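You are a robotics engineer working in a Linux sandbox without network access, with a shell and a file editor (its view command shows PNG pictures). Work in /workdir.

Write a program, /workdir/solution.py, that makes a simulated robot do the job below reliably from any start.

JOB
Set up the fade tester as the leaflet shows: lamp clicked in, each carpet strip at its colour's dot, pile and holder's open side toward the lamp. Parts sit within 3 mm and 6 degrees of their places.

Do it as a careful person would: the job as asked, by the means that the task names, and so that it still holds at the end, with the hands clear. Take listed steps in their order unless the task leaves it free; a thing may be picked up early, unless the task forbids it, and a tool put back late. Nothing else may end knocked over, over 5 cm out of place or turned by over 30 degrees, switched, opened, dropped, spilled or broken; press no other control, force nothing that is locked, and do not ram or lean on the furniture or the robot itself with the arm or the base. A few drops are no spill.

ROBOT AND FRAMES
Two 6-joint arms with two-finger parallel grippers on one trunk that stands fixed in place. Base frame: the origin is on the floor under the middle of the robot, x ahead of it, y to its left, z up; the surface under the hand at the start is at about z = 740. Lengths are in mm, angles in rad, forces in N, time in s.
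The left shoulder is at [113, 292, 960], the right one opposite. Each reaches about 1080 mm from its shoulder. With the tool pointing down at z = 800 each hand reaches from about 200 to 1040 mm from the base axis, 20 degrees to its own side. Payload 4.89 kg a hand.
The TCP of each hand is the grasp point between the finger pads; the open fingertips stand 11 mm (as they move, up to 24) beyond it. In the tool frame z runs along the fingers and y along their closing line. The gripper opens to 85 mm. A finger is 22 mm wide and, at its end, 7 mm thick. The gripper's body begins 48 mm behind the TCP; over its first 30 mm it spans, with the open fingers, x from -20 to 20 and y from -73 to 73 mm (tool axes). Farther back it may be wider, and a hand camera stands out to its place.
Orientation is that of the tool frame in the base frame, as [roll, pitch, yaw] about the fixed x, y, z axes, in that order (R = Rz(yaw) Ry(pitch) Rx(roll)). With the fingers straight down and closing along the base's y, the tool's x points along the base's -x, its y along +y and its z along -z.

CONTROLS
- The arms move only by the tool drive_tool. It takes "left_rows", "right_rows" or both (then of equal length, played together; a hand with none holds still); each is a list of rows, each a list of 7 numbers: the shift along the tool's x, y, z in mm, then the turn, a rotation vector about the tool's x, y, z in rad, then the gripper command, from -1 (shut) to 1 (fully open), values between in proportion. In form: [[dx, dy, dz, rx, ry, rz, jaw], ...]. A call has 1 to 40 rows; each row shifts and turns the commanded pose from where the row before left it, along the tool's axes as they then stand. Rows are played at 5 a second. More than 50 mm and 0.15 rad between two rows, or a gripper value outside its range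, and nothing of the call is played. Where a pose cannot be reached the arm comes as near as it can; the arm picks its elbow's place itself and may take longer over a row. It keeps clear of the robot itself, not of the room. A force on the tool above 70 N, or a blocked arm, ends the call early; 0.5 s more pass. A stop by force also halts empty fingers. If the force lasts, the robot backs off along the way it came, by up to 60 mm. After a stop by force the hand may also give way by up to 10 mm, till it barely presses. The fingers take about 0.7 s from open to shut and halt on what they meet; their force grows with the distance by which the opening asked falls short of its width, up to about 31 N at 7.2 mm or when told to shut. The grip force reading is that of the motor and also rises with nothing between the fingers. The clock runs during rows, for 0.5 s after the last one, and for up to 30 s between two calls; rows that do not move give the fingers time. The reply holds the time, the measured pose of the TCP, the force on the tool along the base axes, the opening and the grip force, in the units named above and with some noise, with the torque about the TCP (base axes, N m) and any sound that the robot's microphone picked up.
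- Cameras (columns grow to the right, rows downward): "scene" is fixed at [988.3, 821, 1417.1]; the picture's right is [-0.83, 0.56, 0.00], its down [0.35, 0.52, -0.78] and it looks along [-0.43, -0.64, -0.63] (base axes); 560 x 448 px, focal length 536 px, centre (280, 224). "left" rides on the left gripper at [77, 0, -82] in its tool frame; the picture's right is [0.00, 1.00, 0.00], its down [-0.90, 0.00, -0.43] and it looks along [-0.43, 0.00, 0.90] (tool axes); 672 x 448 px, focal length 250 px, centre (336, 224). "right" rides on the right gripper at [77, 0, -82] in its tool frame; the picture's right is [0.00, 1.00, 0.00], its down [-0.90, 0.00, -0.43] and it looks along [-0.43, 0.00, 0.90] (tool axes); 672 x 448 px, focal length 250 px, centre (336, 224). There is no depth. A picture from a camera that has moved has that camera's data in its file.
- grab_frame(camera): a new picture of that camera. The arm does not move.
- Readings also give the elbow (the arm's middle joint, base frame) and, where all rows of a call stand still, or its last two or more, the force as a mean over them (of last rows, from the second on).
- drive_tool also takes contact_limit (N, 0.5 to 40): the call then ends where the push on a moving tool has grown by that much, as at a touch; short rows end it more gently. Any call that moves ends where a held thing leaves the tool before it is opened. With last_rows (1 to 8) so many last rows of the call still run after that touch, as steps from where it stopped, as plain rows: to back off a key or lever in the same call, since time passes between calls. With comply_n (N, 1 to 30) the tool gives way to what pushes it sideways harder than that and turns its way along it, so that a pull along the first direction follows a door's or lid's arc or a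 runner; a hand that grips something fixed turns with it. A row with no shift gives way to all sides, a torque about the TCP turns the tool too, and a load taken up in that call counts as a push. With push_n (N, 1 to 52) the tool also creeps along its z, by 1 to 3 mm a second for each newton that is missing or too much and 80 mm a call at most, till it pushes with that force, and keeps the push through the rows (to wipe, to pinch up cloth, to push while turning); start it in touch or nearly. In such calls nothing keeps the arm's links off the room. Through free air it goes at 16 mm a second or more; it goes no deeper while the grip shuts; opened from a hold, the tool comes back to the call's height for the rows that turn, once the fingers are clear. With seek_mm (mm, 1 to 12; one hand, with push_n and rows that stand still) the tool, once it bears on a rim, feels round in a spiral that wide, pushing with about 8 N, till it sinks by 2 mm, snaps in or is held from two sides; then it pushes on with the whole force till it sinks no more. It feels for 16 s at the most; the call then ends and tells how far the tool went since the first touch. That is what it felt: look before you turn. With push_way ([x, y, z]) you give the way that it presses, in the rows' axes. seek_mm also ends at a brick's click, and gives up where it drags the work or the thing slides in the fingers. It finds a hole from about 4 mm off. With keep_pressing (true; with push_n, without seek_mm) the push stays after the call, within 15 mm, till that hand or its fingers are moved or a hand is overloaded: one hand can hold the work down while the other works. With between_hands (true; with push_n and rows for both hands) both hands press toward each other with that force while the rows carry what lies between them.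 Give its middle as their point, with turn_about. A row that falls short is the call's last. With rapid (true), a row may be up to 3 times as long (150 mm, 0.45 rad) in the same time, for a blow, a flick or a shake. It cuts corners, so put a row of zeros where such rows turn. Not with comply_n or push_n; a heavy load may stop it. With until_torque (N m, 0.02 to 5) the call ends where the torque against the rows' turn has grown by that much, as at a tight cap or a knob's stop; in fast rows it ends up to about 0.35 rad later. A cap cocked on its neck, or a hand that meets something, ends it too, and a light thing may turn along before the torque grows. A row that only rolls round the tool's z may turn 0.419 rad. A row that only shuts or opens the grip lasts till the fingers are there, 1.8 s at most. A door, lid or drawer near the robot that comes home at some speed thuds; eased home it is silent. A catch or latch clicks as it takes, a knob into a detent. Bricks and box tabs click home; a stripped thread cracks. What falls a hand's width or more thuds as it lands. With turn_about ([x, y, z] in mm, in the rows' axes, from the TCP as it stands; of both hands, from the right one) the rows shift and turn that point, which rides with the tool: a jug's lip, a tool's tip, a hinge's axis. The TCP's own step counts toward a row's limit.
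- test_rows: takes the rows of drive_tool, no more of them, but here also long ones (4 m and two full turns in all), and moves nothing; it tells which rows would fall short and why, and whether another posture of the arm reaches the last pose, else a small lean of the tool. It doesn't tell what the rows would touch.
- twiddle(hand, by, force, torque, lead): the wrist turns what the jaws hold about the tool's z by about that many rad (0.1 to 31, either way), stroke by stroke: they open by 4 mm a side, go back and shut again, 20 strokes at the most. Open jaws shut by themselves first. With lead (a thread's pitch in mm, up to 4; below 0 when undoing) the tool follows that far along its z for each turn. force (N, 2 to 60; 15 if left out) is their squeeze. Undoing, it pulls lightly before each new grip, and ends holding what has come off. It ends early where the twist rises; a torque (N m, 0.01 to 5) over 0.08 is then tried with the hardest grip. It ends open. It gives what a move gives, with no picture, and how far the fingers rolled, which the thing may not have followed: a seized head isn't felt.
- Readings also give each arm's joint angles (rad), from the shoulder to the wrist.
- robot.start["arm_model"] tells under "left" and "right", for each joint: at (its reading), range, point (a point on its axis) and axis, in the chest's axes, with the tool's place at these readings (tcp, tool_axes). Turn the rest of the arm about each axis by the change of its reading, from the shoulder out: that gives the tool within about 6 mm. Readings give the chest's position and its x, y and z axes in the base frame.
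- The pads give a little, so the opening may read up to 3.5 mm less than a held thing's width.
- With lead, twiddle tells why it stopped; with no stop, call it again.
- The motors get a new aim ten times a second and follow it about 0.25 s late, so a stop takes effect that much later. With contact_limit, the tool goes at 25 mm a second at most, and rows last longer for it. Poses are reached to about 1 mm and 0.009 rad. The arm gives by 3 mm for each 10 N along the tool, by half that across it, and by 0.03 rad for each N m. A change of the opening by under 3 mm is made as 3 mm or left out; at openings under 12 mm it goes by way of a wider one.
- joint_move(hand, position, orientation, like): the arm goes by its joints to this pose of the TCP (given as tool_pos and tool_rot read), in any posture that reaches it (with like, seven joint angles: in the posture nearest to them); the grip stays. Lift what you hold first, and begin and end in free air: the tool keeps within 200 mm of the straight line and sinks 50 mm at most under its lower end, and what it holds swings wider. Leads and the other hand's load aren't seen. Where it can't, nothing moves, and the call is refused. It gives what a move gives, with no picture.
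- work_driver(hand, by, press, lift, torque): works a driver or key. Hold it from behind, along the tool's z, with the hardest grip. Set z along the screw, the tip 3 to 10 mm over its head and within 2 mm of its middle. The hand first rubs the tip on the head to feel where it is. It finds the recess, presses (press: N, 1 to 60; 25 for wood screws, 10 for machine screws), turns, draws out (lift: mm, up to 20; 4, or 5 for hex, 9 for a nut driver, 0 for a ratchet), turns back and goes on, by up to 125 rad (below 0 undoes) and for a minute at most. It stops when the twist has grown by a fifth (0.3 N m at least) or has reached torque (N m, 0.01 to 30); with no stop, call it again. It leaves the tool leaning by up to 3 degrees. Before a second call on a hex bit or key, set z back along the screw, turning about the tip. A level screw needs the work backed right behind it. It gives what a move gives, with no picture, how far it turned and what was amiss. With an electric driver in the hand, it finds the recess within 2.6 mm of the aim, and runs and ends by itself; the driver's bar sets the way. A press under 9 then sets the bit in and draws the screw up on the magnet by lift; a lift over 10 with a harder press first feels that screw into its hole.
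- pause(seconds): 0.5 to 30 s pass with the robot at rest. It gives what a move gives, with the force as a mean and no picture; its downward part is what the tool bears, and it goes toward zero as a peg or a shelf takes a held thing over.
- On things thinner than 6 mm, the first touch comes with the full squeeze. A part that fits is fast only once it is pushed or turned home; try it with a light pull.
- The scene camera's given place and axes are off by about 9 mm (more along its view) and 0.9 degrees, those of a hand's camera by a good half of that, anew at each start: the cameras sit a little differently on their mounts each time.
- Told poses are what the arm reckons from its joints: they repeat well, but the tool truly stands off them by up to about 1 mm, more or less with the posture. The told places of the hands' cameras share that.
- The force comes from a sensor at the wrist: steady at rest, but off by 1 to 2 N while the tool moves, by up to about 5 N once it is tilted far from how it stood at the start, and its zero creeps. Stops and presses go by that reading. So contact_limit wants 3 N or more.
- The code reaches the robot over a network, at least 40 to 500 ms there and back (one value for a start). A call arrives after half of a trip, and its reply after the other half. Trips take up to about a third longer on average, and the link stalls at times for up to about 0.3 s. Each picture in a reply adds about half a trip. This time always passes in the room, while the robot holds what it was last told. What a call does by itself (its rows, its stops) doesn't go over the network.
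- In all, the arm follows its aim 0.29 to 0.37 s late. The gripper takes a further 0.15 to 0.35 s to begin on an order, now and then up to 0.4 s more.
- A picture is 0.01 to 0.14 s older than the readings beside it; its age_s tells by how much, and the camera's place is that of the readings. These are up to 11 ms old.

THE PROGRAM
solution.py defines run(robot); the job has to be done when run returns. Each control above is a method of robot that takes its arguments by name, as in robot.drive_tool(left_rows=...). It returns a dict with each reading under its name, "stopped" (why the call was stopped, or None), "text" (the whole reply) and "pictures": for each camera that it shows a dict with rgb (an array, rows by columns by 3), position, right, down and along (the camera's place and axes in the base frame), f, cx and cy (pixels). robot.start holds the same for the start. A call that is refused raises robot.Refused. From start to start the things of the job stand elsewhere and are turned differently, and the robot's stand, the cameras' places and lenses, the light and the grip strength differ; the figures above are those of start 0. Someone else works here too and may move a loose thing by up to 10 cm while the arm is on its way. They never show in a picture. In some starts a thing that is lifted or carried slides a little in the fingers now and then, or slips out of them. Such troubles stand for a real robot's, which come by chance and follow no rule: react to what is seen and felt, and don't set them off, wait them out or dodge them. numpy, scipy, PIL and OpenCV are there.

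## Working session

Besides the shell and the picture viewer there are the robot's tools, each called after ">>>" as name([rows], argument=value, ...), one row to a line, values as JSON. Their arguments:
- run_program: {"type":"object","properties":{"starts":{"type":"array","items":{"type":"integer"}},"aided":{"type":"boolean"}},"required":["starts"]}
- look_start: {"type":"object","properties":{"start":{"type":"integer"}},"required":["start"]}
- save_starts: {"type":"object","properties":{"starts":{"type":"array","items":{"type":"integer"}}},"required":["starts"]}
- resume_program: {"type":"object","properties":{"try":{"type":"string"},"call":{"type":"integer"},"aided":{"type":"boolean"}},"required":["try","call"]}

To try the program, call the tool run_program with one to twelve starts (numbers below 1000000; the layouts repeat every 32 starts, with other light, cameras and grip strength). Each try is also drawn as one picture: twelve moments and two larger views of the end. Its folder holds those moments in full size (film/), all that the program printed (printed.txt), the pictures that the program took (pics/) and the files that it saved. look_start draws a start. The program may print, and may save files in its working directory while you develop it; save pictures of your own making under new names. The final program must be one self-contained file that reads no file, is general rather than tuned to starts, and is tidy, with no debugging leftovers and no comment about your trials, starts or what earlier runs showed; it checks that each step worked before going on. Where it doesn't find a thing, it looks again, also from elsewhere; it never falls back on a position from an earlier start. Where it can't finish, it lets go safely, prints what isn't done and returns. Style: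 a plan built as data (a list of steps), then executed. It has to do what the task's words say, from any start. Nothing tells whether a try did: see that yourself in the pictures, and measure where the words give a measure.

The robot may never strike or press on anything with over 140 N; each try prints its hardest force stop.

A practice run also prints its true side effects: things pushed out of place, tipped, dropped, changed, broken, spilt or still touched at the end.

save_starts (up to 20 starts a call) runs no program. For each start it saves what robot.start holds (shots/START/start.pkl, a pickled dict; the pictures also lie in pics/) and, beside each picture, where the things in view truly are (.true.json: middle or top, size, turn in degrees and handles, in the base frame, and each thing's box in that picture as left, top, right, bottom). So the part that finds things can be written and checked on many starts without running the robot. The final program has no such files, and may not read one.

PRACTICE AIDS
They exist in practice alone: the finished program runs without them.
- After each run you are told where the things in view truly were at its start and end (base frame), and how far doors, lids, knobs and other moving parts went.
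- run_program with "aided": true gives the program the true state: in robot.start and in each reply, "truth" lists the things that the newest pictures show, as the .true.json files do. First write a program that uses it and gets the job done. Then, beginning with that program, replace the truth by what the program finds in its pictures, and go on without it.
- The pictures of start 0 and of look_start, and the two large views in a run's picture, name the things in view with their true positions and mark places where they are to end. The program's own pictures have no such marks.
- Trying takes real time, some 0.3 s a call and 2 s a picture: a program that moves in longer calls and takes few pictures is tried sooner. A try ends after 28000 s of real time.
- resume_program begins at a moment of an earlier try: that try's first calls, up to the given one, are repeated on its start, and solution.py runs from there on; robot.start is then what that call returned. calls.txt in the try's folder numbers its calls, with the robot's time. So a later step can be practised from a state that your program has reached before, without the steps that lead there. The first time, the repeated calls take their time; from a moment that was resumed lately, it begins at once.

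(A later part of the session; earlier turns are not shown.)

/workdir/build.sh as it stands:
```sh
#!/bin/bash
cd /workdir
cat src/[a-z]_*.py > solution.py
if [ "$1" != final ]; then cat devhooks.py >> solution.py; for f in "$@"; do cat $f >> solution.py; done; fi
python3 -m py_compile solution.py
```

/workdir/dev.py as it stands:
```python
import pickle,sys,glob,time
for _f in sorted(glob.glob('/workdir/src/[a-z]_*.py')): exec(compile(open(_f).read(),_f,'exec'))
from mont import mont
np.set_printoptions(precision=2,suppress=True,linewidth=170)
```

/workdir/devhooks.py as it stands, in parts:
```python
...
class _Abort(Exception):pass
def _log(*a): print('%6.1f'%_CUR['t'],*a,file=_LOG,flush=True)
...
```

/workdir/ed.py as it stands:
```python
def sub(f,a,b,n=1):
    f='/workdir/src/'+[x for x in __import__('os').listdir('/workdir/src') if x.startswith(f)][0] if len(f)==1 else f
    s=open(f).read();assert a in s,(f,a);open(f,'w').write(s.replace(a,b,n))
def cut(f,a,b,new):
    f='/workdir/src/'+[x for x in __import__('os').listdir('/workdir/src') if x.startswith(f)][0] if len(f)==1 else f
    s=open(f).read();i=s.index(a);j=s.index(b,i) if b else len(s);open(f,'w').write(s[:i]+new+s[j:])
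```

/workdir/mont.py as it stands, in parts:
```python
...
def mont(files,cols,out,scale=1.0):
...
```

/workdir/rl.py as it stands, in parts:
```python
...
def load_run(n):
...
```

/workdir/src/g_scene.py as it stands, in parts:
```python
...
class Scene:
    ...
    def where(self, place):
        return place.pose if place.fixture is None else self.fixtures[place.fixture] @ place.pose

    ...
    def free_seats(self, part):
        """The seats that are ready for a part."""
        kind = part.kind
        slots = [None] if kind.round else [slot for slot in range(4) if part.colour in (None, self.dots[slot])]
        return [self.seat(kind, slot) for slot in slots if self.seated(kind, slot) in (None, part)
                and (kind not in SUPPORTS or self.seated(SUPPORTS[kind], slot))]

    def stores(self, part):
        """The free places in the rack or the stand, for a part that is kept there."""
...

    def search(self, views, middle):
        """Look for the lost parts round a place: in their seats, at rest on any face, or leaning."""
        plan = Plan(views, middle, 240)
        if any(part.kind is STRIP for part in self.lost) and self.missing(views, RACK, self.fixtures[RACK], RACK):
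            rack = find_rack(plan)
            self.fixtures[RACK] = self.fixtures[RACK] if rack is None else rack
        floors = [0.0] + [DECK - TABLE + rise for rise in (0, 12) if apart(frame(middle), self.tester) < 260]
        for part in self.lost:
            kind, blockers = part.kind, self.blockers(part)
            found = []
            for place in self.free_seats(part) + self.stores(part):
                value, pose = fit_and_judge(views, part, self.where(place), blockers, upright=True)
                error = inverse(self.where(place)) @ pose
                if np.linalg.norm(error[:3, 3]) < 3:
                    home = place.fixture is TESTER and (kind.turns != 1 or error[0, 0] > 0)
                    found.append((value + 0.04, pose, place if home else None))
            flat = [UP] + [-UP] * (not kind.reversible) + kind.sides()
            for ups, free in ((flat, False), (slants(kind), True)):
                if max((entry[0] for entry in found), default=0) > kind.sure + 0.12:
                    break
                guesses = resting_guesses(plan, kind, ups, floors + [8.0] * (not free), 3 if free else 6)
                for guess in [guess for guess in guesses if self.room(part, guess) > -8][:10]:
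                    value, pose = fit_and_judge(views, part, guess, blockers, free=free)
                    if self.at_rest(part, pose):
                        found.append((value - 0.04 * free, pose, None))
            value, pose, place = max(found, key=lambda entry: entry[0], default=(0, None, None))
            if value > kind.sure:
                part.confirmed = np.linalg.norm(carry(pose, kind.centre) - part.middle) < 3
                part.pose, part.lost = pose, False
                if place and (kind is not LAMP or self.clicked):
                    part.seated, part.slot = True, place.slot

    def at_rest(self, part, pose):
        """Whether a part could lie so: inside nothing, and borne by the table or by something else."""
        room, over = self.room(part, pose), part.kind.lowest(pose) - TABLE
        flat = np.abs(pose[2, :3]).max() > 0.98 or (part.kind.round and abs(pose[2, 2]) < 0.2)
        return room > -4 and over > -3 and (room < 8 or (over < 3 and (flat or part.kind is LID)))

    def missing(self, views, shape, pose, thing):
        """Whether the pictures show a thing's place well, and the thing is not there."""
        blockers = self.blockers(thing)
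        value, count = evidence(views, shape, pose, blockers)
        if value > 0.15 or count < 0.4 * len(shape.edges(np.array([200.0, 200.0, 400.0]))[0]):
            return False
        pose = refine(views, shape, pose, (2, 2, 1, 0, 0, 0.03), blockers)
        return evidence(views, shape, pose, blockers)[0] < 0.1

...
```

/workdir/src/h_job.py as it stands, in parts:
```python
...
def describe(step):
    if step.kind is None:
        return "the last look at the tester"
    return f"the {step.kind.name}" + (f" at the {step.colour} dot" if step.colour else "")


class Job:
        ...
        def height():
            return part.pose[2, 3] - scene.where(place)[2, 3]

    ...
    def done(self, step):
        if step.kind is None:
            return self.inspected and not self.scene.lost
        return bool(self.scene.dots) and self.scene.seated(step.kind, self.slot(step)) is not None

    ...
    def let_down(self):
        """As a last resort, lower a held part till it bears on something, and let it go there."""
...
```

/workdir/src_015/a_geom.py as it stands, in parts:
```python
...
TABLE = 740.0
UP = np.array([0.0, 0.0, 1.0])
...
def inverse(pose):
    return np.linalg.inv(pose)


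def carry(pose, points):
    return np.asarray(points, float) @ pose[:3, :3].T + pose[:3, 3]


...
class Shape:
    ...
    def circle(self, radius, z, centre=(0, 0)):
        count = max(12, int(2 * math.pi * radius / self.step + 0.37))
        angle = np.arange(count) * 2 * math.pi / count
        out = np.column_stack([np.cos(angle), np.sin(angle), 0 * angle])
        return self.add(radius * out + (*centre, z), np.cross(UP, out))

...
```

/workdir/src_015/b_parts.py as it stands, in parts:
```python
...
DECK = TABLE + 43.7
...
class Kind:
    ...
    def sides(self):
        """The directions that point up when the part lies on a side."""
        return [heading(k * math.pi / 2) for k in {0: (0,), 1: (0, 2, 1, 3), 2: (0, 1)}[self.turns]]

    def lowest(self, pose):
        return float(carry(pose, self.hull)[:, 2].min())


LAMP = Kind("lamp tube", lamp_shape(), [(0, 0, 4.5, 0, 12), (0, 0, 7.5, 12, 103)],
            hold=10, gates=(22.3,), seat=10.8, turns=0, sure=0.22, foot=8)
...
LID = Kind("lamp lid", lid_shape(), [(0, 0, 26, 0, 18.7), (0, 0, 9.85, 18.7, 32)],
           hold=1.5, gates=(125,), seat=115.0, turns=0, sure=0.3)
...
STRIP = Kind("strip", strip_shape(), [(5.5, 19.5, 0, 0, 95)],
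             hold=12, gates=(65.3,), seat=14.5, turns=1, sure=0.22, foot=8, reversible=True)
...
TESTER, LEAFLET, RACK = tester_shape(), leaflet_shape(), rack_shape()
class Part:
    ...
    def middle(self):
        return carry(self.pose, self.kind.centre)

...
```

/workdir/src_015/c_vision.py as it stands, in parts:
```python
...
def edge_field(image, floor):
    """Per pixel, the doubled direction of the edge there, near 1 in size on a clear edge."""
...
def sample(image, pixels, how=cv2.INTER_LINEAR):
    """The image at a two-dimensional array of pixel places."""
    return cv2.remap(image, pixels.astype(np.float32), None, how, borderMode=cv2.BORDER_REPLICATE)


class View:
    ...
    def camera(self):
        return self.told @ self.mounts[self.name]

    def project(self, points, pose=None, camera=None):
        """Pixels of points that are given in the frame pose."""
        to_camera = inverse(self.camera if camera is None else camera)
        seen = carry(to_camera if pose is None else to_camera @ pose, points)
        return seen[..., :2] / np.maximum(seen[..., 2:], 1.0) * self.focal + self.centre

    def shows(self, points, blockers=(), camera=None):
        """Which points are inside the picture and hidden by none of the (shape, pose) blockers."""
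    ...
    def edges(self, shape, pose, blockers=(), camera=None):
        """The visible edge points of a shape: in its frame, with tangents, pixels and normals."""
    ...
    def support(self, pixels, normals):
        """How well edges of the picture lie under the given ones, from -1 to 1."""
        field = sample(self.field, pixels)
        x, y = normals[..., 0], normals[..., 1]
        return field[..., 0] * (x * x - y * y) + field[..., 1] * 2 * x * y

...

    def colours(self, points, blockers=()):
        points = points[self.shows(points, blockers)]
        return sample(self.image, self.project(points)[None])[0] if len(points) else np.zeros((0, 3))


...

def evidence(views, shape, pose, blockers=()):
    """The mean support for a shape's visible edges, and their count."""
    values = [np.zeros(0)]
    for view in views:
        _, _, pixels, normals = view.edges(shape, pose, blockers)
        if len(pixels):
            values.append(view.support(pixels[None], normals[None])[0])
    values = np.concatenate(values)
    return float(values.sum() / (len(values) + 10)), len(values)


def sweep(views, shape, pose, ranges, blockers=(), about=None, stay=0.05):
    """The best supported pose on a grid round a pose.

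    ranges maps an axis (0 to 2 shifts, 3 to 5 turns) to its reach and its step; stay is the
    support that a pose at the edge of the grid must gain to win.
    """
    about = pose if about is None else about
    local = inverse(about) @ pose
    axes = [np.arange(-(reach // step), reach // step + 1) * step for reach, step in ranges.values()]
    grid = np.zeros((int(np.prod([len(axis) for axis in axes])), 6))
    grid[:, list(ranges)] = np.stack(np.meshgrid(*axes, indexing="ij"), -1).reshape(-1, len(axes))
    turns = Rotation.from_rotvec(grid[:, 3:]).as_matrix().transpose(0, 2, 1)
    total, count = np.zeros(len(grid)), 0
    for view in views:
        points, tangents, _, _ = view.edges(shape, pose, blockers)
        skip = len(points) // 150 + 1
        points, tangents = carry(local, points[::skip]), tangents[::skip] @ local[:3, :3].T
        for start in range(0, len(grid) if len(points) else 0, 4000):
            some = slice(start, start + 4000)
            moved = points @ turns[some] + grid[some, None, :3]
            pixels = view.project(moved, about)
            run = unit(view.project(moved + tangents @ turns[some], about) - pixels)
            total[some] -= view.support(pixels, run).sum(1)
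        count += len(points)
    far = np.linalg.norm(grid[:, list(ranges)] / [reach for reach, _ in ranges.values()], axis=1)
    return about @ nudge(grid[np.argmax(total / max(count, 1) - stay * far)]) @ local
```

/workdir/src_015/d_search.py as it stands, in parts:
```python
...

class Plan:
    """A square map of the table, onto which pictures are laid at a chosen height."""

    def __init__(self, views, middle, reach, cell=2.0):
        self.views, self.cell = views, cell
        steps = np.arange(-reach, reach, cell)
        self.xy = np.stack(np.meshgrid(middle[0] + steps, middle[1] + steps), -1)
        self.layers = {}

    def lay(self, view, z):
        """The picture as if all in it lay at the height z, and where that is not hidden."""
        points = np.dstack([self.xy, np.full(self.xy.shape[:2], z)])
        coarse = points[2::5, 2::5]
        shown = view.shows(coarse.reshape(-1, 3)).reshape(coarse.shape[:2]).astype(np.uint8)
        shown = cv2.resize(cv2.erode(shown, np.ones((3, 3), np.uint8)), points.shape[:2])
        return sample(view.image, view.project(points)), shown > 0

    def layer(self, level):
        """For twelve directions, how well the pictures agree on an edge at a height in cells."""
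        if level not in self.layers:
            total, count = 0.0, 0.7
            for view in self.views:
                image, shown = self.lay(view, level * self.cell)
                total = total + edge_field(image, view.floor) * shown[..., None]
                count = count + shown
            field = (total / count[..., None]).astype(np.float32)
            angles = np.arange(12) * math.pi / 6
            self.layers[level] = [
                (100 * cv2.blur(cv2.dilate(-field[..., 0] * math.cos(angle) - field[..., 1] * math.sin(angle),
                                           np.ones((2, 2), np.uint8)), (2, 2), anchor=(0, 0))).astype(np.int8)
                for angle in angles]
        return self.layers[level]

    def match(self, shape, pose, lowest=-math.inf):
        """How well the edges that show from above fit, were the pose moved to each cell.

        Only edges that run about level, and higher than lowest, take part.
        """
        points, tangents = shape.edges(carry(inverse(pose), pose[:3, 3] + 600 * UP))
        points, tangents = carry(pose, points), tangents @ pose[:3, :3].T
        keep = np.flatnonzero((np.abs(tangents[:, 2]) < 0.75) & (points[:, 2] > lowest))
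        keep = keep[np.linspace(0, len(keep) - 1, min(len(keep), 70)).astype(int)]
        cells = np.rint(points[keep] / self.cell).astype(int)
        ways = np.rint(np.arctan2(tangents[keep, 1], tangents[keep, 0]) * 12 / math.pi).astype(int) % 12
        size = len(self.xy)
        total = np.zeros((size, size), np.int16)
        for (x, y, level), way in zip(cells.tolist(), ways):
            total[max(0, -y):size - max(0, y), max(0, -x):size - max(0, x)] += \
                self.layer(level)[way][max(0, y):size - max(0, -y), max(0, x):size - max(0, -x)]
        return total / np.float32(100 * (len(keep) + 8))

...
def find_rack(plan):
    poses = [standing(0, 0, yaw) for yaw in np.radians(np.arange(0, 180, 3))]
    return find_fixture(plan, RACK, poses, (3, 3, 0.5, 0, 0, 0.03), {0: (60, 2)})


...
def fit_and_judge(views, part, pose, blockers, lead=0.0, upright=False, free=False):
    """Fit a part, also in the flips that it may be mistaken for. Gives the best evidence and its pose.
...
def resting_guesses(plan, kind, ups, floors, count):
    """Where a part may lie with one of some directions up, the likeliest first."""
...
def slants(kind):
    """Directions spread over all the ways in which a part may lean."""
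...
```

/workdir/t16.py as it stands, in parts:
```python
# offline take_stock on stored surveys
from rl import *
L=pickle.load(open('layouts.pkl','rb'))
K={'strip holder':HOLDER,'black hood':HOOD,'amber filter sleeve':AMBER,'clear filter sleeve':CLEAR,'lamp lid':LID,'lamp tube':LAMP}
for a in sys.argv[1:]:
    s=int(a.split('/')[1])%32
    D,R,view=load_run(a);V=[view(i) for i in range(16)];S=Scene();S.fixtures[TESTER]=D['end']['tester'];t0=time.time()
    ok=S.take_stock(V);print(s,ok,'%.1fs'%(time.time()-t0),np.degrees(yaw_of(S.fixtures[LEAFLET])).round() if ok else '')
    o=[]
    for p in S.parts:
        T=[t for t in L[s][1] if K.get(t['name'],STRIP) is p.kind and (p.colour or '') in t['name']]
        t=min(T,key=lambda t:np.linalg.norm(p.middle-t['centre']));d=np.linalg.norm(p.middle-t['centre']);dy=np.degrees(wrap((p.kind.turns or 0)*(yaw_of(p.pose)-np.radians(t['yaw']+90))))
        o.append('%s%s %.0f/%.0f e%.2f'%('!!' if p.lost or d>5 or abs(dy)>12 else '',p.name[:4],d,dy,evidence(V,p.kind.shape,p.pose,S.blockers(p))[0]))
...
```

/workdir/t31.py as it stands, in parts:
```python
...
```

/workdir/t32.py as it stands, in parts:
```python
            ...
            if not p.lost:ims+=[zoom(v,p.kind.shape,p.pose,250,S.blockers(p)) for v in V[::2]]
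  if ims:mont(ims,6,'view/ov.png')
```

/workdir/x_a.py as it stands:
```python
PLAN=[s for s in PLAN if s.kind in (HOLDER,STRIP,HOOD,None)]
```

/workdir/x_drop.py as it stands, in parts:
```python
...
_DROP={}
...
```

```bash
cd /workdir; cat > e6.py <<'E'
from ed import *
cut('c','def evidence(','def sweep(','''def evidence(views, shape, pose, blockers=()):
    """The mean support for a shape's visible edges, and their count. Edges in one line count once."""
    total, weight, count = 0.0, 10.0, 0
    for view in views:
        points, tangents, pixels, normals = view.edges(shape, pose, blockers)
        if len(pixels):
            run = view.project(points + 0.5 * shape.step * tangents, pose) - pixels
            run /= (run ** 2).sum(1, keepdims=True)
            along, across = (np.abs(pixels @ way.T - (pixels * way).sum(1)) for way in (run, normals))
            shares = 1 / ((along < 1) & (across < 0.8)).sum(1)
            total += view.support(pixels[None], normals[None])[0] @ shares
            weight += shares.sum()
            count += len(pixels)
    return float(total / weight), count


''')
sub('c','''    def colours(self, points''','''    def unexplained(self, things):
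        """A mask of the picture that leaves out the edges of some known (shape, pose) things."""
        mask = np.ones(self.image.shape[:2], np.float32)
        for index, (shape, pose) in enumerate(things):
            points, tangents, _, _ = self.edges(shape, pose, things[:index] + things[index + 1:])
            ends = [self.project(points + share * shape.step * tangents, pose) for share in (-0.5, 0.5)]
            cv2.polylines(mask, np.rint(np.stack(ends, 1)).astype(np.int32), False, 0, 2)
        return mask

    def colours(self, points''')
cut('d','class Plan:','    def match(','''class Plan:
    """A square map of the table, onto which pictures are laid at a chosen height.

    known lists the (shape, pose) things whose edges are of no interest.
    """

    def __init__(self, views, middle, reach, cell=2.0, known=()):
        self.views, self.cell, self.known = views, cell, known
        steps = np.arange(-reach, reach, cell)
        self.xy = np.stack(np.meshgrid(middle[0] + steps, middle[1] + steps), -1)
        self.masks = {view: view.unexplained(known) for view in views}
        self.layers = {}

    def lay(self, view, z):
        """The picture as if all in it lay at the height z, and how far each cell of it counts."""
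        points = np.dstack([self.xy, np.full(self.xy.shape[:2], z)])
        coarse, pixels = points[2::5, 2::5], view.project(points)
        shown = view.shows(coarse.reshape(-1, 3)).reshape(coarse.shape[:2]).astype(np.uint8)
        shown = cv2.resize(cv2.erode(shown, np.ones((3, 3), np.uint8)), points.shape[:2])
        return sample(view.image, pixels), shown * sample(self.masks[view], pixels)

    def layer(self, level):
        """For twelve directions, how well the pictures agree on an edge at a height in cells."""
        if level not in self.layers:
            total, count = 0.0, 0.7
            for view in self.views:
                image, shown = self.lay(view, level * self.cell)
                total = total + edge_field(image, view.floor) * shown[..., None]
                count = count + shown
            field = (total / count[..., None]).astype(np.float32)
            angles = np.arange(12) * math.pi / 6
            self.layers[level] = [
                (100 * cv2.blur(cv2.dilate(-field[..., 0] * math.cos(angle) - field[..., 1] * math.sin(angle),
                                           np.ones((2, 2), np.uint8)), (2, 2), anchor=(0, 0))).astype(np.int8)
                for angle in angles]
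        return self.layers[level]

''')
sub('d','self.views, self.cell, self.known = views, cell, known','self.views, self.cell = views, cell')
cut('g','    def search(','    def at_rest(','''    def search(self, views, middle):
        """Look for the lost parts round a place: in their seats, flat on a face, or leaning and perched."""
        if any(part.kind is STRIP for part in self.lost) and self.missing(views, RACK, self.fixtures[RACK], RACK):
            rack = find_rack(Plan(views, middle, 240))
            self.fixtures[RACK] = self.fixtures[RACK] if rack is None else rack
        for part in self.lost:
            kind, blockers = part.kind, self.blockers(part)
            plan, found = Plan(views, middle, 240, known=blockers), []
            for place in self.free_seats(part) + self.stores(part):
                value, pose = fit_and_judge(views, part, self.where(place), blockers, upright=True)
                error = inverse(self.where(place)) @ pose
                if np.linalg.norm(error[:3, 3]) < 3:
                    home = place.fixture is TESTER and (kind.turns != 1 or error[0, 0] > 0)
                    found.append((value + 0.04, pose, place if home else None))
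            flat = [UP] + [-UP] * (not kind.reversible) + kind.sides()
            for ups, floors, free in ((flat, (0, 8, 29, DECK - TABLE, DECK - TABLE + 12), False),
                                      (flat, range(15, 150, 10), True), (slants(kind), range(0, 70, 10), True)):
                if max((entry[0] for entry in found), default=0) > kind.sure + 0.12:
                    break
                guesses = resting_guesses(plan, kind, ups, floors, 3 if len(ups) > 6 else 6)
                for guess in [guess for guess in guesses if self.at_rest(part, guess, 12)][:12]:
                    value, pose = fit_and_judge(views, part, guess, blockers, free=free)
                    if self.at_rest(part, pose, 4):
                        found.append((value - 0.04 * free, pose, None))
            value, pose, place = max(found, key=lambda entry: entry[0], default=(0, None, None))
            if value > kind.sure:
                part.confirmed = np.linalg.norm(carry(pose, kind.centre) - part.middle) < 3
                part.pose, part.lost = pose, False
                if place and (kind is not LAMP or self.clicked):
                    part.seated, part.slot = True, place.slot

''')
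cut('g','    def at_rest(','    def missing(','''    def at_rest(self, part, pose, slack):
        """Whether a part could lie so: inside nothing, and borne by the table or by something else."""
        room, over = self.room(part, pose), part.kind.lowest(pose) - TABLE
        flat = np.abs(pose[2, :3]).max() > 0.98 or (part.kind.round and abs(pose[2, 2]) < 0.2)
        return min(room, over) > -slack and (room < 4 + slack or (over < slack and (flat or part.kind is LID)))

''')
E
python3 e6.py; python3 t32.py 17/3 13/4; python3 t31.py 17 43
```

```text
17/3 17 holder  [709.86 330.19 749.23] up [-1.  0. -0.] ev 0.46 980 err 0.3 cpu 12
17/3 17 holder  [798.32 338.26 772.01] up [-0. -0.  1.] ev 0.36 795 err 1.7 cpu 12
17/3 25 holder  [988.83 126.18 748.93] up [ 1.  0. -0.] ev 0.41 749 err 0.3 cpu 13
17/3 25 holder  [986.88 212.02 749.09] up [1. 0. 0.] ev 0.39 756 err 1.0 cpu 13
17/3 47 red strip  [833.23 135.8  795.39] up [-0. -0.  1.] ev 0.45 850 err 1.2 cpu 1
17/3 55 blue strip  [745.93 202.03 817.44] up [-0. -0.  1.] ev 0.52 1071 err 1.1 cpu 5
17/3 59 blue strip  [746.   202.11 817.58] up [-0. -0.  1.] ev 0.47 1112 err 1.3 cpu 5
13/4 17 lamp tube  [510.23  41.   747.69] up [ 1.  0. -0.] ev 0.36 678 err -1.0 cpu 3
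13/4 22 lamp tube  [509.7   40.82 747.68] up [ 1. -0. -0.] ev 0.31 772 err -1.0 cpu 12
13/4 33 amber sleeve LOST [663.81  32.14 997.1 ] up [ 0. -0.  1.] ev -0.01 75 err -1.0 cpu 7
13/4 37 amber sleeve LOST [663.81  32.14 997.1 ] up [ 0. -0.  1.] ev 0.04 76 err -1.0 cpu 7
13/4 50 hood  [ 541.9  -264.43  754.89] up [-0.  0.  1.] ev 0.47 653 err -1.0 cpu 3
13/4 55 amber sleeve  [ 504.35 -214.17  753.77] up [ 1. -0.  0.] ev 0.41 804 err -1.0 cpu 2
13/4 60 amber sleeve  [ 504.31 -214.21  753.7 ] up [ 1. -0. -0.] ev 0.41 805 err -1.0 cpu 2
down in tool [0.64 0.   0.77] grip [  32.13   -0.     60.98 -169.14    0.     61.56]
43 nom [ 0.  0.  0.  0. -0.  0.] 0.26 180
43 firm [ 1.02  0.49  0.34  0.01 -0.2  -0.05] 0.39 180
43 slid [ 0.91  0.48  0.5   0.01 -0.13 -0.02] 0.38 180
43 tip [-0.62  0.55  3.59  0.01  6.51 -0.01] 0.43 178
```

```bash
cd /workdir; python3 t16.py 10/1 10/12 10/14 10/18 10/2 10/22 10/7 15/5 15/11 2>&1 | cut -c1-330
```

```text
1 True 16.3s -132.0
    gree 2/-1 e0.45 | red  2/-1 e0.47 | yell 2/-0 e0.51 | blue 2/-0 e0.47 | lamp 1/0 e0.35 | ambe 2/0 e0.48 | clea 3/0 e0.27 | lamp 2/0 e0.49 | hold 2/-0 e0.35 | hood 2/1 e0.52 | hold 2/-0 e0.32 | hood 2/1 e0.51 | hold 2/0 e0.32 | hood 2/-2 e0.47 | hold 2/0 e0.32 | hood 2/-0 e0.50
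12 True 14.4s -133.0
    gree 2/0 e0.45 | red  2/1 e0.47 | yell 3/1 e0.47 | blue 2/1 e0.43 | lamp 2/0 e0.40 | ambe 2/0 e0.44 | clea 2/0 e0.34 | lamp 2/0 e0.48 | hold 3/1 e0.35 | hood 2/1 e0.50 | hold 2/0 e0.35 | hood 2/1 e0.49 | hold 2/0 e0.34 | hood 2/1 e0.50 | hold 2/0 e0.33 | hood 2/1 e0.51
14 True 14.5s -138.0
    gree 1/0 e0.41 | red  1/0 e0.45 | yell 1/0 e0.48 | blue 1/0 e0.42 | lamp 1/0 e0.38 | ambe 1/0 e0.46 | clea 1/0 e0.31 | lamp 1/0 e0.46 | hold 1/-0 e0.36 | hood 2/1 e0.50 | hold 2/-0 e0.35 | hood 2/1 e0.48 | hold 1/0 e0.33 | hood 1/-1 e0.47 | hold 1/-1 e0.32 | hood 1/-1 e0.44
18 True 15.3s -138.0
    gree 2/0 e0.43 | red  1/0 e0.46 | yell 1/1 e0.51 | blue 2/0 e0.46 | lamp 2/0 e0.38 | ambe 2/0 e0.46 | clea 2/0 e0.25 | lamp 1/0 e0.49 | hold 2/-0 e0.37 | hood 2/1 e0.54 | hold 2/-0 e0.36 | hood 2/0 e0.54 | hold 2/-0 e0.33 | hood 2/-1 e0.50 | hold 1/-1 e0.34 | hood 1/-0 e0.50
2 True 15.2s -177.0
    gree 2/-0 e0.43 | red  2/0 e0.48 | yell 2/0 e0.51 | blue 2/0 e0.47 | lamp 1/0 e0.39 | ambe 2/0 e0.43 | clea 2/0 e0.37 | lamp 1/0 e0.47 | hold 2/-0 e0.38 | hood 1/0 e0.51 | hold 1/0 e0.35 | hood 2/1 e0.50 | hold 2/-0 e0.34 | hood 2/-1 e0.49 | hold 1/1 e0.25 | hood 2/0 e0.49
22 True 15.6s -132.0
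    gree 1/-1 e0.45 | red  1/0 e0.42 | yell 1/-1 e0.43 | blue 1/-0 e0.42 | lamp 1/0 e0.35 | ambe 0/0 e0.44 | clea 1/0 e0.30 | lamp 0/0 e0.46 | hold 1/-0 e0.38 | hood 1/0 e0.52 | hold 1/-0 e0.37 | hood 1/-1 e0.51 | hold 0/0 e0.33 | hood 1/-0 e0.50 | hold 1/0 e0.32 | hood 1/-1 e0.46
7 True 16.1s 177.0
    gree 1/-1 e0.43 | red  2/-0 e0.46 | yell 2/-0 e0.51 | blue 2/-0 e0.48 | lamp 2/0 e0.38 | ambe 2/0 e0.46 | clea 2/0 e0.36 | lamp 2/0 e0.48 | hold 1/0 e0.37 | hood 2/1 e0.54 | hold 2/0 e0.36 | hood 2/-1 e0.51 | hold 2/0 e0.34 | hood 1/-0 e0.51 | hold 2/0 e0.32 | hood 2/1 e0.52
5 True 18.7s -147.0
    gree 1/-1 e0.45 | red  1/-0 e0.50 | yell 1/-0 e0.50 | blue 1/-0 e0.47 | lamp 1/0 e0.37 | ambe 1/0 e0.46 | clea 1/0 e0.33 | lamp 1/0 e0.51 | hold 1/-0 e0.36 | hood 1/1 e0.53 | hold 1/0 e0.34 | hood 1/0 e0.54 | hold 1/-0 e0.33 | hood 1/0 e0.51 | hold 1/0 e0.32 | hood 1/-1 e0.50
11 True 20.0s 180.0
    gree 1/-0 e0.40 | red  1/-0 e0.46 | yell 0/0 e0.47 | blue 0/0 e0.47 | lamp 1/0 e0.40 | ambe 1/0 e0.41 | clea 1/0 e0.30 | lamp 0/0 e0.46 | hold 1/0 e0.34 | hood 1/-0 e0.53 | hold 1/0 e0.34 | hood 1/-1 e0.51 | hold 1/0 e0.34 | hood 1/0 e0.49 | hold 1/0 e0.31 | hood 1/1 e0.51
```

```bash
cd /workdir; cat >> x_drop.py <<'E'
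_SKIP=set();_done=Job.done
Job.done=lambda self,step:step in _SKIP or _done(self,step)
_la=Job.look_about;_fl=Job.find_lost
def _la2(self,*a):
    _DROP['looks']=_DROP.get('looks',0)+1
    if _sys._getframe(1).f_code.co_name=='find_lost' and _DROP['looks']>4:raise _Abort('not found')
    return _la(self,*a)
def _fl2(self):_DROP['looks']=0;_fl(self)
Job.look_about=_la2;Job.find_lost=_fl2
_co=Job.carry_out
def _co2(self,plan):
    for _ in range(4):
        try:return _co(self,plan)
        except (Stuck,_Abort) as e:
            if str(e)=='time':raise
            st=next(s for s in plan if not self.done(s));print('GIVE UP',describe(st),e);_log('GIVE UP',describe(st),e)
            for k in list(_CUR):
                if k not in('t','n'):del _CUR[k]
            _SKIP.update(s for s in plan[plan.index(st):] if s.colour==st.colour and (st.colour or s==st))
            self.let_down();self.scene.parts=[p for p in self.scene.parts if not p.lost]
Job.carry_out=_co2
E
./build.sh x_drop.py x_a.py
```

```text
(no output)
```

>>> run_program(starts=[4], aided=true)

```text
start 4: the program ran to its end; ended at 1491 s after 516 calls; force stops 0; side effects: none; picture: runs/018_start4/film.png
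truly, at the start (base frame, mm): strip holder middle [792.0, 317.0, 773.0], turned 88.0 degrees; red fade strip middle [791.0, 160.0, 795.0], turned -137.0 degrees; black hood middle [418.0, 0.0, 754.0], turned -70.0 degrees; strip holder middle [847.0, 253.0, 773.0], turned -131.0 degrees; blue fade strip middle [711.0, 244.0, 795.0], turned -137.0 degrees; black hood middle [543.0, -259.0, 754.0], turned -67.0 degrees; strip holder middle [905.0, 338.0, 773.0], turned -73.0 degrees; green fade strip middle [831.0, 118.0, 795.0], turned -137.0 degrees; black hood middle [390.0, -84.0, 754.0], turned -162.0 degrees; strip holder middle [940.0, 240.0, 773.0], turned -128.0 degrees; yellow fade strip middle [751.0, 202.0, 795.0], turned -137.0 degrees; black hood middle [510.0, 144.0, 754.0], turned 130.0 degrees; amber filter sleeve middle [574.0, -139.0, 795.0], turned -153.0 degrees; clear filter sleeve middle [460.0, -103.0, 802.0], turned 49.0 degrees; lamp lid middle [455.0, 69.0, 756.0], turned 44.0 degrees; lamp tube middle [514.0, -21.0, 800.0], turned -140.0 degrees
truly, at the end (base frame, mm): strip holder middle [669.0, -25.0, 816.0], turned -179.0 degrees; red fade strip middle [733.0, 39.0, 846.0], turned -90.0 degrees; black hood middle [559.0, -3.0, 754.0], turned -63.0 degrees; strip holder middle [668.0, 103.0, 816.0], turned 0.0 degrees; blue fade strip middle [668.0, 104.0, 846.0], turned 0.0 degrees; black hood middle [605.0, 40.0, 882.0], turned 90.0 degrees; strip holder middle [733.0, 39.0, 816.0], turned -90.0 degrees; green fade strip middle [605.0, 40.0, 846.0], turned 90.0 degrees; black hood middle [631.0, 6.0, 798.0], turned 61.0 degrees; strip holder middle [604.0, 39.0, 816.0], turned 89.0 degrees; yellow fade strip middle [668.0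, -25.0, 846.0], turned 1.0 degrees; black hood middle [668.0, 103.0, 882.0], turned 0.0 degrees; amber filter sleeve middle [570.0, -139.0, 795.0], turned -153.0 degrees; clear filter sleeve middle [460.0, -103.0, 802.0], turned 49.0 degrees; lamp lid middle [455.0, 69.0, 756.0], turned 44.0 degrees; lamp tube middle [514.0, -21.0, 800.0], turned -142.0 degrees
At the holder at the red dot: the holder slipped out of the fingers.
At the holder at the red dot: the holder slipped out of the fingers.
At the holder at the blue dot: the holder slipped out of the fingers.
At the holder at the green dot: the holder slipped out of the fingers.
At the strip at the red dot: the red strip slipped out of the fingers.
At the strip at the blue dot: the blue strip slipped out of the fingers.
At the strip at the green dot: the green strip slipped out of the fingers.
At the strip at the yellow dot: the yellow strip slipped out of the fingers.
At the hood at the red dot: the hood slipped out of the fingers.
At the hood at the red dot: the hood slipped out of the fingers.
At the hood at the red dot: the hood slipped out of the fingers.
At the hood at the red dot: the hood slipped out of the fingers.
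GIVE UP the hood at the red dot not found
At the hood at the yellow dot: the fingers met something at the hood.
At the hood at the yellow dot: the fingers met something at the hood.
At the hood at the yellow dot: the fingers met something at the hood.
GIVE UP the hood at the yellow dot the fingers met something at the hood
The fade tester is set up.
```

```bash
cd /workdir; grep -v "^.\{7\}   fit\|feel\|look [0-9]\|TROUBLE in fit\|TEXT heard: thud\|by _mv2\|find_lost$\|slipped" runs/018_start4/log.txt | sed -n 19,200p | cut -c1-150
```

```text
  67.0 fit the holder at the red dot
  67.0 take left holder grasp(w46 c0.0 tilt0)
 104.4 put left place(T [64.05  0.   -0.7 ] 0)
 108.3    FORCED DROP holder [778.62 255.93 909.46]
 112.3 look_about [778.62 255.93 909.46] 0.0
 130.6 search None cpu 6.8
 130.6       holder  [782.73 275.72 772.75] up [ 0. -0.  1.] yaw 149  ev 0.40 1068
 130.6 fit the holder at the red dot
 130.6 take left holder grasp(w46 c0.0 tilt0)
 159.6 put left place(T [64.05  0.   -0.7 ] 0)
 161.3    FORCED DROP holder [892.34 316.35 859.13]
 165.1 look_about [892.34 316.35 859.13] 0.0
 180.7 search None cpu 5.9
 180.7       holder  [905.22 338.32 772.66] up [ 0. -0.  1.] yaw 16  ev 0.38 1018
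 180.7 fit the holder at the red dot
 180.7 take left holder grasp(w46 c0.0 tilt0)
 210.1 put left place(T [64.05  0.   -0.7 ] 0)
 214.5    held d [ 0.02  0.45  0.19  0.03  0.11 -0.08] ev 0.50 198
 228.4 fit the holder at the blue dot
 228.4 take left holder grasp(w46 c0.0 tilt0)
 252.0 put left place(T [ 0.   64.05 -0.7 ] 1)
 254.3    FORCED DROP holder [838.38 246.41 884.15]
 258.3 look_about [838.38 246.41 884.15] 0.0
 273.1 search None cpu 6.1
 273.1       holder  [840.28 248.6  772.51] up [0. 0. 1.] yaw -49  ev 0.36 985
 273.1 fit the holder at the blue dot
 273.1 take left holder grasp(w46 c0.0 tilt0)
 300.4 put left place(T [ 0.   64.05 -0.7 ] 1)
 311.9    held d [ 0.24  0.09  0.39  0.07  0.11 -0.07] ev 0.46 198
 325.3 fit the holder at the green dot
 325.3 take left holder grasp(w46 c0.0 tilt0)
 345.1 put left place(T [-64.05   0.    -0.7 ] 2)
 348.2    FORCED DROP holder [861.15 192.81 880.39]
 352.2 look_about [861.15 192.81 880.39] 0.0
 367.5 search None cpu 5.7
 367.5       holder  [892.76 211.72 772.68] up [ 0. -0.  1.] yaw -61  ev 0.36 1099
 367.5 fit the holder at the green dot
 367.5 take left holder grasp(w46 c0.0 tilt0)
 395.1 put left place(T [-64.05   0.    -0.7 ] 2)
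 401.6    held d [-0.04  0.39  0.03 -0.1   0.04  0.21] ev 0.48 198
 415.5 fit the holder at the yellow dot
 415.5 take left holder grasp(w18 c4.0 tilt0)
 430.6 put left place(T [ -0.   -64.05  -0.7 ] 3)
 437.7    held d [ 0.29  0.53  0.3   0.25  0.11 -0.01] ev 0.44 190
 450.9 fit the strip at the red dot
 450.9 take left red strip grasp(w39 c0.0 tilt0)
 465.9 put left place(T [64.05  0.   14.5 ] 0)
 469.0    FORCED DROP red strip [785.9  148.81 839.48]
 473.0 look_about [785.9  148.81 839.48] 0.0
 487.6 search None cpu 4.9
 487.6       red strip  [787.52 152.06 817.46] up [-0.  0.  1.] yaw -68  ev 0.46 978
 487.6 fit the strip at the red dot
 487.6 take left red strip grasp(w39 c0.0 tilt0)
 512.9 put left place(T [64.05  0.   14.5 ] 0)
 526.6    held d [-0.14  0.01  0.16 -0.03 -0.18  0.07] ev 0.40 180
 541.8 fit the strip at the blue dot
 541.8 take left blue strip grasp(w39 c0.0 tilt0)
 564.5 put left place(T [ 0.   64.05 14.5 ] 1)
 566.6    FORCED DROP blue strip [708.52 236.5  833.14]
 570.3 look_about [708.52 236.5  833.14] 0.0
 585.2 search None cpu 5.1
 585.2       blue strip  [709.24 240.25 817.49] up [-0.  0.  1.] yaw -54  ev 0.46 1119
 585.2 fit the strip at the blue dot
 585.2 take left blue strip grasp(w39 c0.0 tilt0)
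 611.0 put left place(T [ 0.   64.05 14.5 ] 1)
 621.4    held d [ 0.06 -0.09  0.31 -0.02  0.04 -0.02] ev 0.40 180
 637.9 fit the strip at the green dot
 637.9 take left green strip grasp(w39 c0.0 tilt0)
 656.9 put left place(T [-64.05   0.    14.5 ] 2)
 658.4    FORCED DROP green strip [827.92 116.94 907.05]
 662.1 look_about [827.92 116.94 907.05] 0.0
 677.8 search None cpu 1.3
 677.8       green strip  [831.64 118.16 795.57] up [-0. -0.  1.] yaw -47  ev 0.40 849
 677.8 fit the strip at the green dot
 677.8 take left green strip grasp(w39 c0.0 tilt0)
 701.7 put left place(T [-64.05   0.    14.5 ] 2)
 708.7    held d [ 0.1  -0.15  0.    0.2   0.04 -0.41] ev 0.39 181
 725.1 fit the strip at the yellow dot
 725.1 take left yellow strip grasp(w39 c0.0 tilt0)
 740.1 put left place(T [ -0.   -64.05  14.5 ] 3)
 742.4    FORCED DROP yellow strip [730.89 145.59 948.88]
 746.0 look_about [730.89 145.59 948.88] 0.0
 761.3 search None cpu 36.2
 761.3       yellow strip  [754.94 268.89 765.43] up [0.91 0.24 0.33] yaw 43  ev 0.43 989
 761.3 fit the strip at the yellow dot
 761.3 take left yellow strip grasp(w39 c6.0 tilt30)
 803.2 put left place(T [ -0.   -64.05  14.5 ] 3)
 814.1    held d [ 0.43 -0.16  0.42  0.07 -0.13 -0.42] ev 0.44 178
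 830.6 fit the hood at the red dot
 830.6 take left hood grasp(w46 c0.0 tilt0)
 845.0 put left place(T [64.05  0.   84.2 ] 0)
 848.0    FORCED DROP hood [684.41  34.54 966.16]
 851.6 look_about [684.41  34.54 966.16] 0.0
 869.7 search None cpu 22.2
 869.7       hood  [558.97  -1.55 754.45] up [-0. -0. -1.] yaw -153  ev 0.43 436
 869.7 fit the hood at the red dot
 869.7 take left hood grasp(w46 c0.0 tilt0)
 911.6 put left place(T [64.05  0.   84.2 ] 0)
 913.5    FORCED DROP hood [521.3  140.18 901.7 ]
 917.1 look_about [521.3  140.18 901.7 ] 0.0
 933.8 search None cpu 3.5
 933.8       hood  [514.57 151.65 749.35] up [ 1.  0. -0.] yaw 32  ev 0.49 761
 933.8 fit the hood at the red dot
 933.8 take left hood grasp(w46 c0.0 tilt0)
 956.2 put left place(T [64.05  0.   84.2 ] 0)
 958.9    FORCED DROP hood [649.23 -90.99 919.28]
 962.5 look_about [649.23 -90.99 919.28] 0.0
 979.9 search None cpu 3.2
 979.9       hood  [ 636.84 -185.21  749.41] up [-1.  0.  0.] yaw 43  ev 0.49 659
 979.9 fit the hood at the red dot
 979.9 take left hood grasp(w46 c2.0 tilt10)
 998.6 put left place(T [64.05  0.   84.2 ] 0)
1002.3    FORCED DROP hood [666.13  17.   929.24]
1005.9 look_about [666.13  17.   929.24] 0.0
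1024.6 search None cpu 23.1
1024.6       hood LOST [666.13  17.   929.24] up [ 0.02 -0.    1.  ] yaw 167  ev -0.00 535
1024.6 look_about [666.13  17.   929.24] 0.5
1063.7 search None cpu 24.1
1063.7       hood LOST [666.13  17.   929.24] up [ 0.02 -0.    1.  ] yaw 167  ev 0.01 535
1063.7 look_about [668.79  39.86 783.82] 0.3
1103.2 search None cpu 22.5
1103.2       hood LOST [666.13  17.   929.24] up [ 0.02 -0.    1.  ] yaw 167  ev -0.01 510
1103.2 look_about [ 543.79 -176.64  783.82] 0.0
1152.9 search None cpu 22.7
1152.9       hood LOST [666.13  17.   929.24] up [ 0.02 -0.    1.  ] yaw 167  ev 0.01 11
1152.9 GIVE UP the hood at the red dot not found
1152.9 fit the hood at the blue dot
1152.9 take left hood grasp(w46 c8.0 tilt40)
1193.2 put left place(T [ 0.   64.05 84.2 ] 1)
1200.1    held d [-0.18  0.33  0.08  0.03 -0.44 -0.07] ev 0.49 138
1215.0 fit the hood at the green dot
1215.0 take right hood grasp(w46 c8.0 tilt40)
1232.7 put right place(T [-64.05   0.    84.2 ] 2)
1238.5    held d [ 0.24 -0.04  0.29  0.04 -0.15 -0.22] ev 0.44 138
1252.4 fit the hood at the yellow dot
1252.4 take right hood grasp(w46 c8.4 tilt180)
1272.8    LOST hood [559.3   -1.61 754.46] by take
1272.8 TROUBLE in take the fingers met something at the hood
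1276.4 look_about [559.3   -1.61 754.46] 0.0
1295.7 search None cpu 22.4
1295.7       hood  [559.11  -1.58 754.21] up [-0. -0. -1.] yaw 27  ev 0.41 772
1295.7 fit the hood at the yellow dot
1295.7 take left hood grasp(w46 c8.2 tilt179)
1341.8    LOST hood [559.1   -1.24 754.35] by take
1341.8 TROUBLE in take the fingers met something at the hood
1345.3 look_about [559.1   -1.24 754.35] 0.0
1362.6 search None cpu 3.2
1362.6       hood  [558.91  -1.56 754.49] up [-0. -0. -1.] yaw 27  ev 0.46 726
1362.6 fit the hood at the yellow dot
1362.6 take right hood grasp(w46 c8.5 tilt180)
1392.6    LOST hood [559.08  -1.68 754.48] by take
1392.6 TROUBLE in take the fingers met something at the hood
1396.6 look_about [559.08  -1.68 754.48] 0.0
1415.9 search None cpu 24.9
1415.9       hood  [559.06  -1.6  754.36] up [-0. -0. -1.] yaw 27  ev 0.41 776
1415.9 fit the hood at the yellow dot
1415.9 take left hood grasp(w46 c8.4 tilt180)
1461.9    LOST hood [558.98  -1.28 754.51] by take
1461.9 TROUBLE in take the fingers met something at the hood
1461.9 GIVE UP the hood at the yellow dot the fingers met something at the hood
1465.5 inspect the last look at the tester
1465.5 look_about [668.32  39.92 783.7 ]
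1483.2 withdraw
1490.6 END cpu 348.371384266 pics 138 calls 516
```

View /workdir/runs/018_start4/film.png

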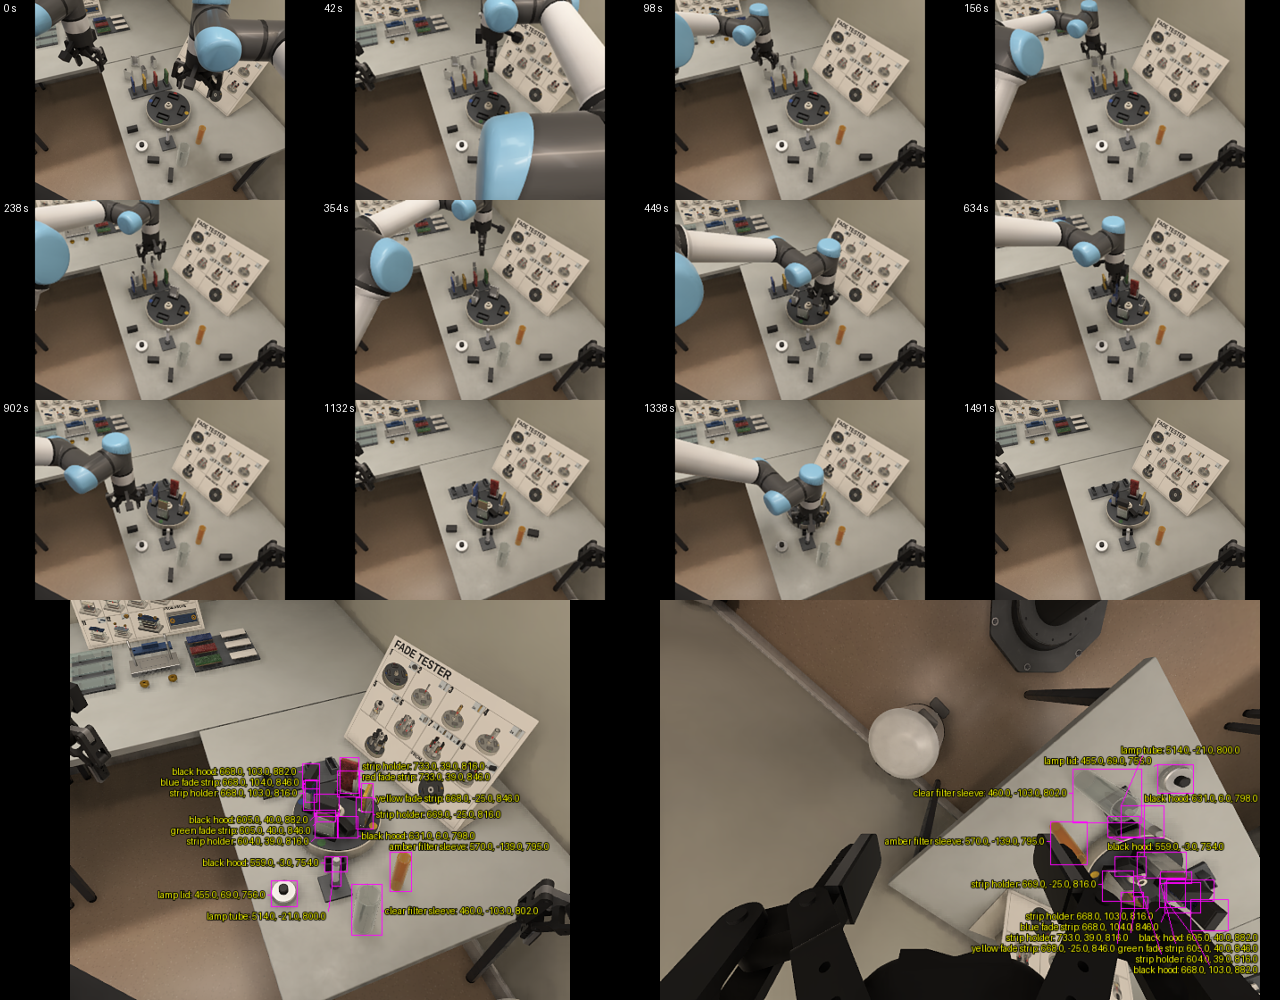

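```bash
cd /workdir; awk '$1>=1252 && $1<=1345' runs/018_start4/log.txt | grep "feel\|look " | cut -c1-170; grep -n "look.*look_about" runs/018_start4/log.txt | awk '$2>1005 && $2<1065 || $2>1465' | cut -c1-60; cat > t33.py <<'E'
# crops round a world point: t33.py RUN x y z half idx...
from rl import *
D,R,view=load_run(sys.argv[1]);c=np.array(sys.argv[2:5],float);h=float(sys.argv[5]);ims=[]
for i in map(int,sys.argv[6:]):
    v=view(i);p=v.project(c[None])[0];hp=h*v.focal/np.linalg.norm(v.camera[:3,3]-c);sc=190/hp
    im=cv2.warpAffine(v.rgb[...,::-1].copy(),np.array([[sc,0,190-sc*p[0]],[0,sc,190-sc*p[1]]]),(380,380),flags=cv2.INTER_CUBIC);im=(255*(im/255.)**0.6).astype(np.uint8)
    cv2.putText(im,str(i),(4,14),0,.5,(0,255,255),1);cv2.circle(im,(190,190),2,(0,0,255),-1);ims.append(im)
mont(ims,4,'view/ov.png')
E
python3 t33.py 18 631 6 798 70 91 92 93 94 95 96 97 98
```

```text
1252.4 look 117 right put call 453
1268.9 look 118 right take call 455
1272.8    feel [  0.2  -0.3 -36. ] 5 touch [556.08  -2.55 812.36] F [-0.6 -0.3  1.2] gap 73.5
1282.2 look 119 right look_about call 462
1286.6 look 120 right look_about call 464
1291.3 look 121 right look_about call 466
1295.7 look 122 right look_about call 468
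1337.9 look 123 left take call 471
1341.8    feel [ -0.    0.1 -36. ] 5 touch [555.55  -4.28 812.57] F [-0.6  0.1  2.7] gap 63.5
399:1011.1 look 96 left look_about call 387
400:1015.5 look 97 left look_about call 389
401:1020.1 look 98 left look_about call 391
402:1024.6 look 99 left look_about call 393
406:1050.3 look 100 left look_about call 395
407:1054.7 look 101 left look_about call 397
408:1059.3 look 102 left look_about call 399
409:1063.7 look 103 left look_about call 401
413:1089.7 look 104 left look_about call 403
414:1094.1 look 105 left look_about call 405
415:1098.7 look 106 left look_about call 407
416:1103.2 look 107 left look_about call 409
420:1139.5 look 108 right look_about call 412
421:1143.9 look 109 right look_about call 414
422:1148.5 look 110 right look_about call 416
423:1152.9 look 111 right look_about call 418
472:1282.2 look 119 right look_about call 462
473:1286.6 look 120 right look_about call 464
474:1291.3 look 121 right look_about call 466
475:1295.7 look 122 right look_about call 468
489:1349.2 look 124 left look_about call 478
490:1353.6 look 125 left look_about call 480
491:1358.2 look 126 left look_about call 482
492:1362.6 look 127 left look_about call 484
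507:1402.4 look 129 right look_about call 493
508:1406.8 look 130 right look_about call 495
509:1411.5 look 131 right look_about call 497
510:1415.9 look 132 right look_about call 499
524:1469.7 look 134 left look_about call 509
525:1474.2 look 135 left look_about call 511
526:1478.8 look 136 left look_about call 513
527:1483.2 look 137 left look_about call 515
```

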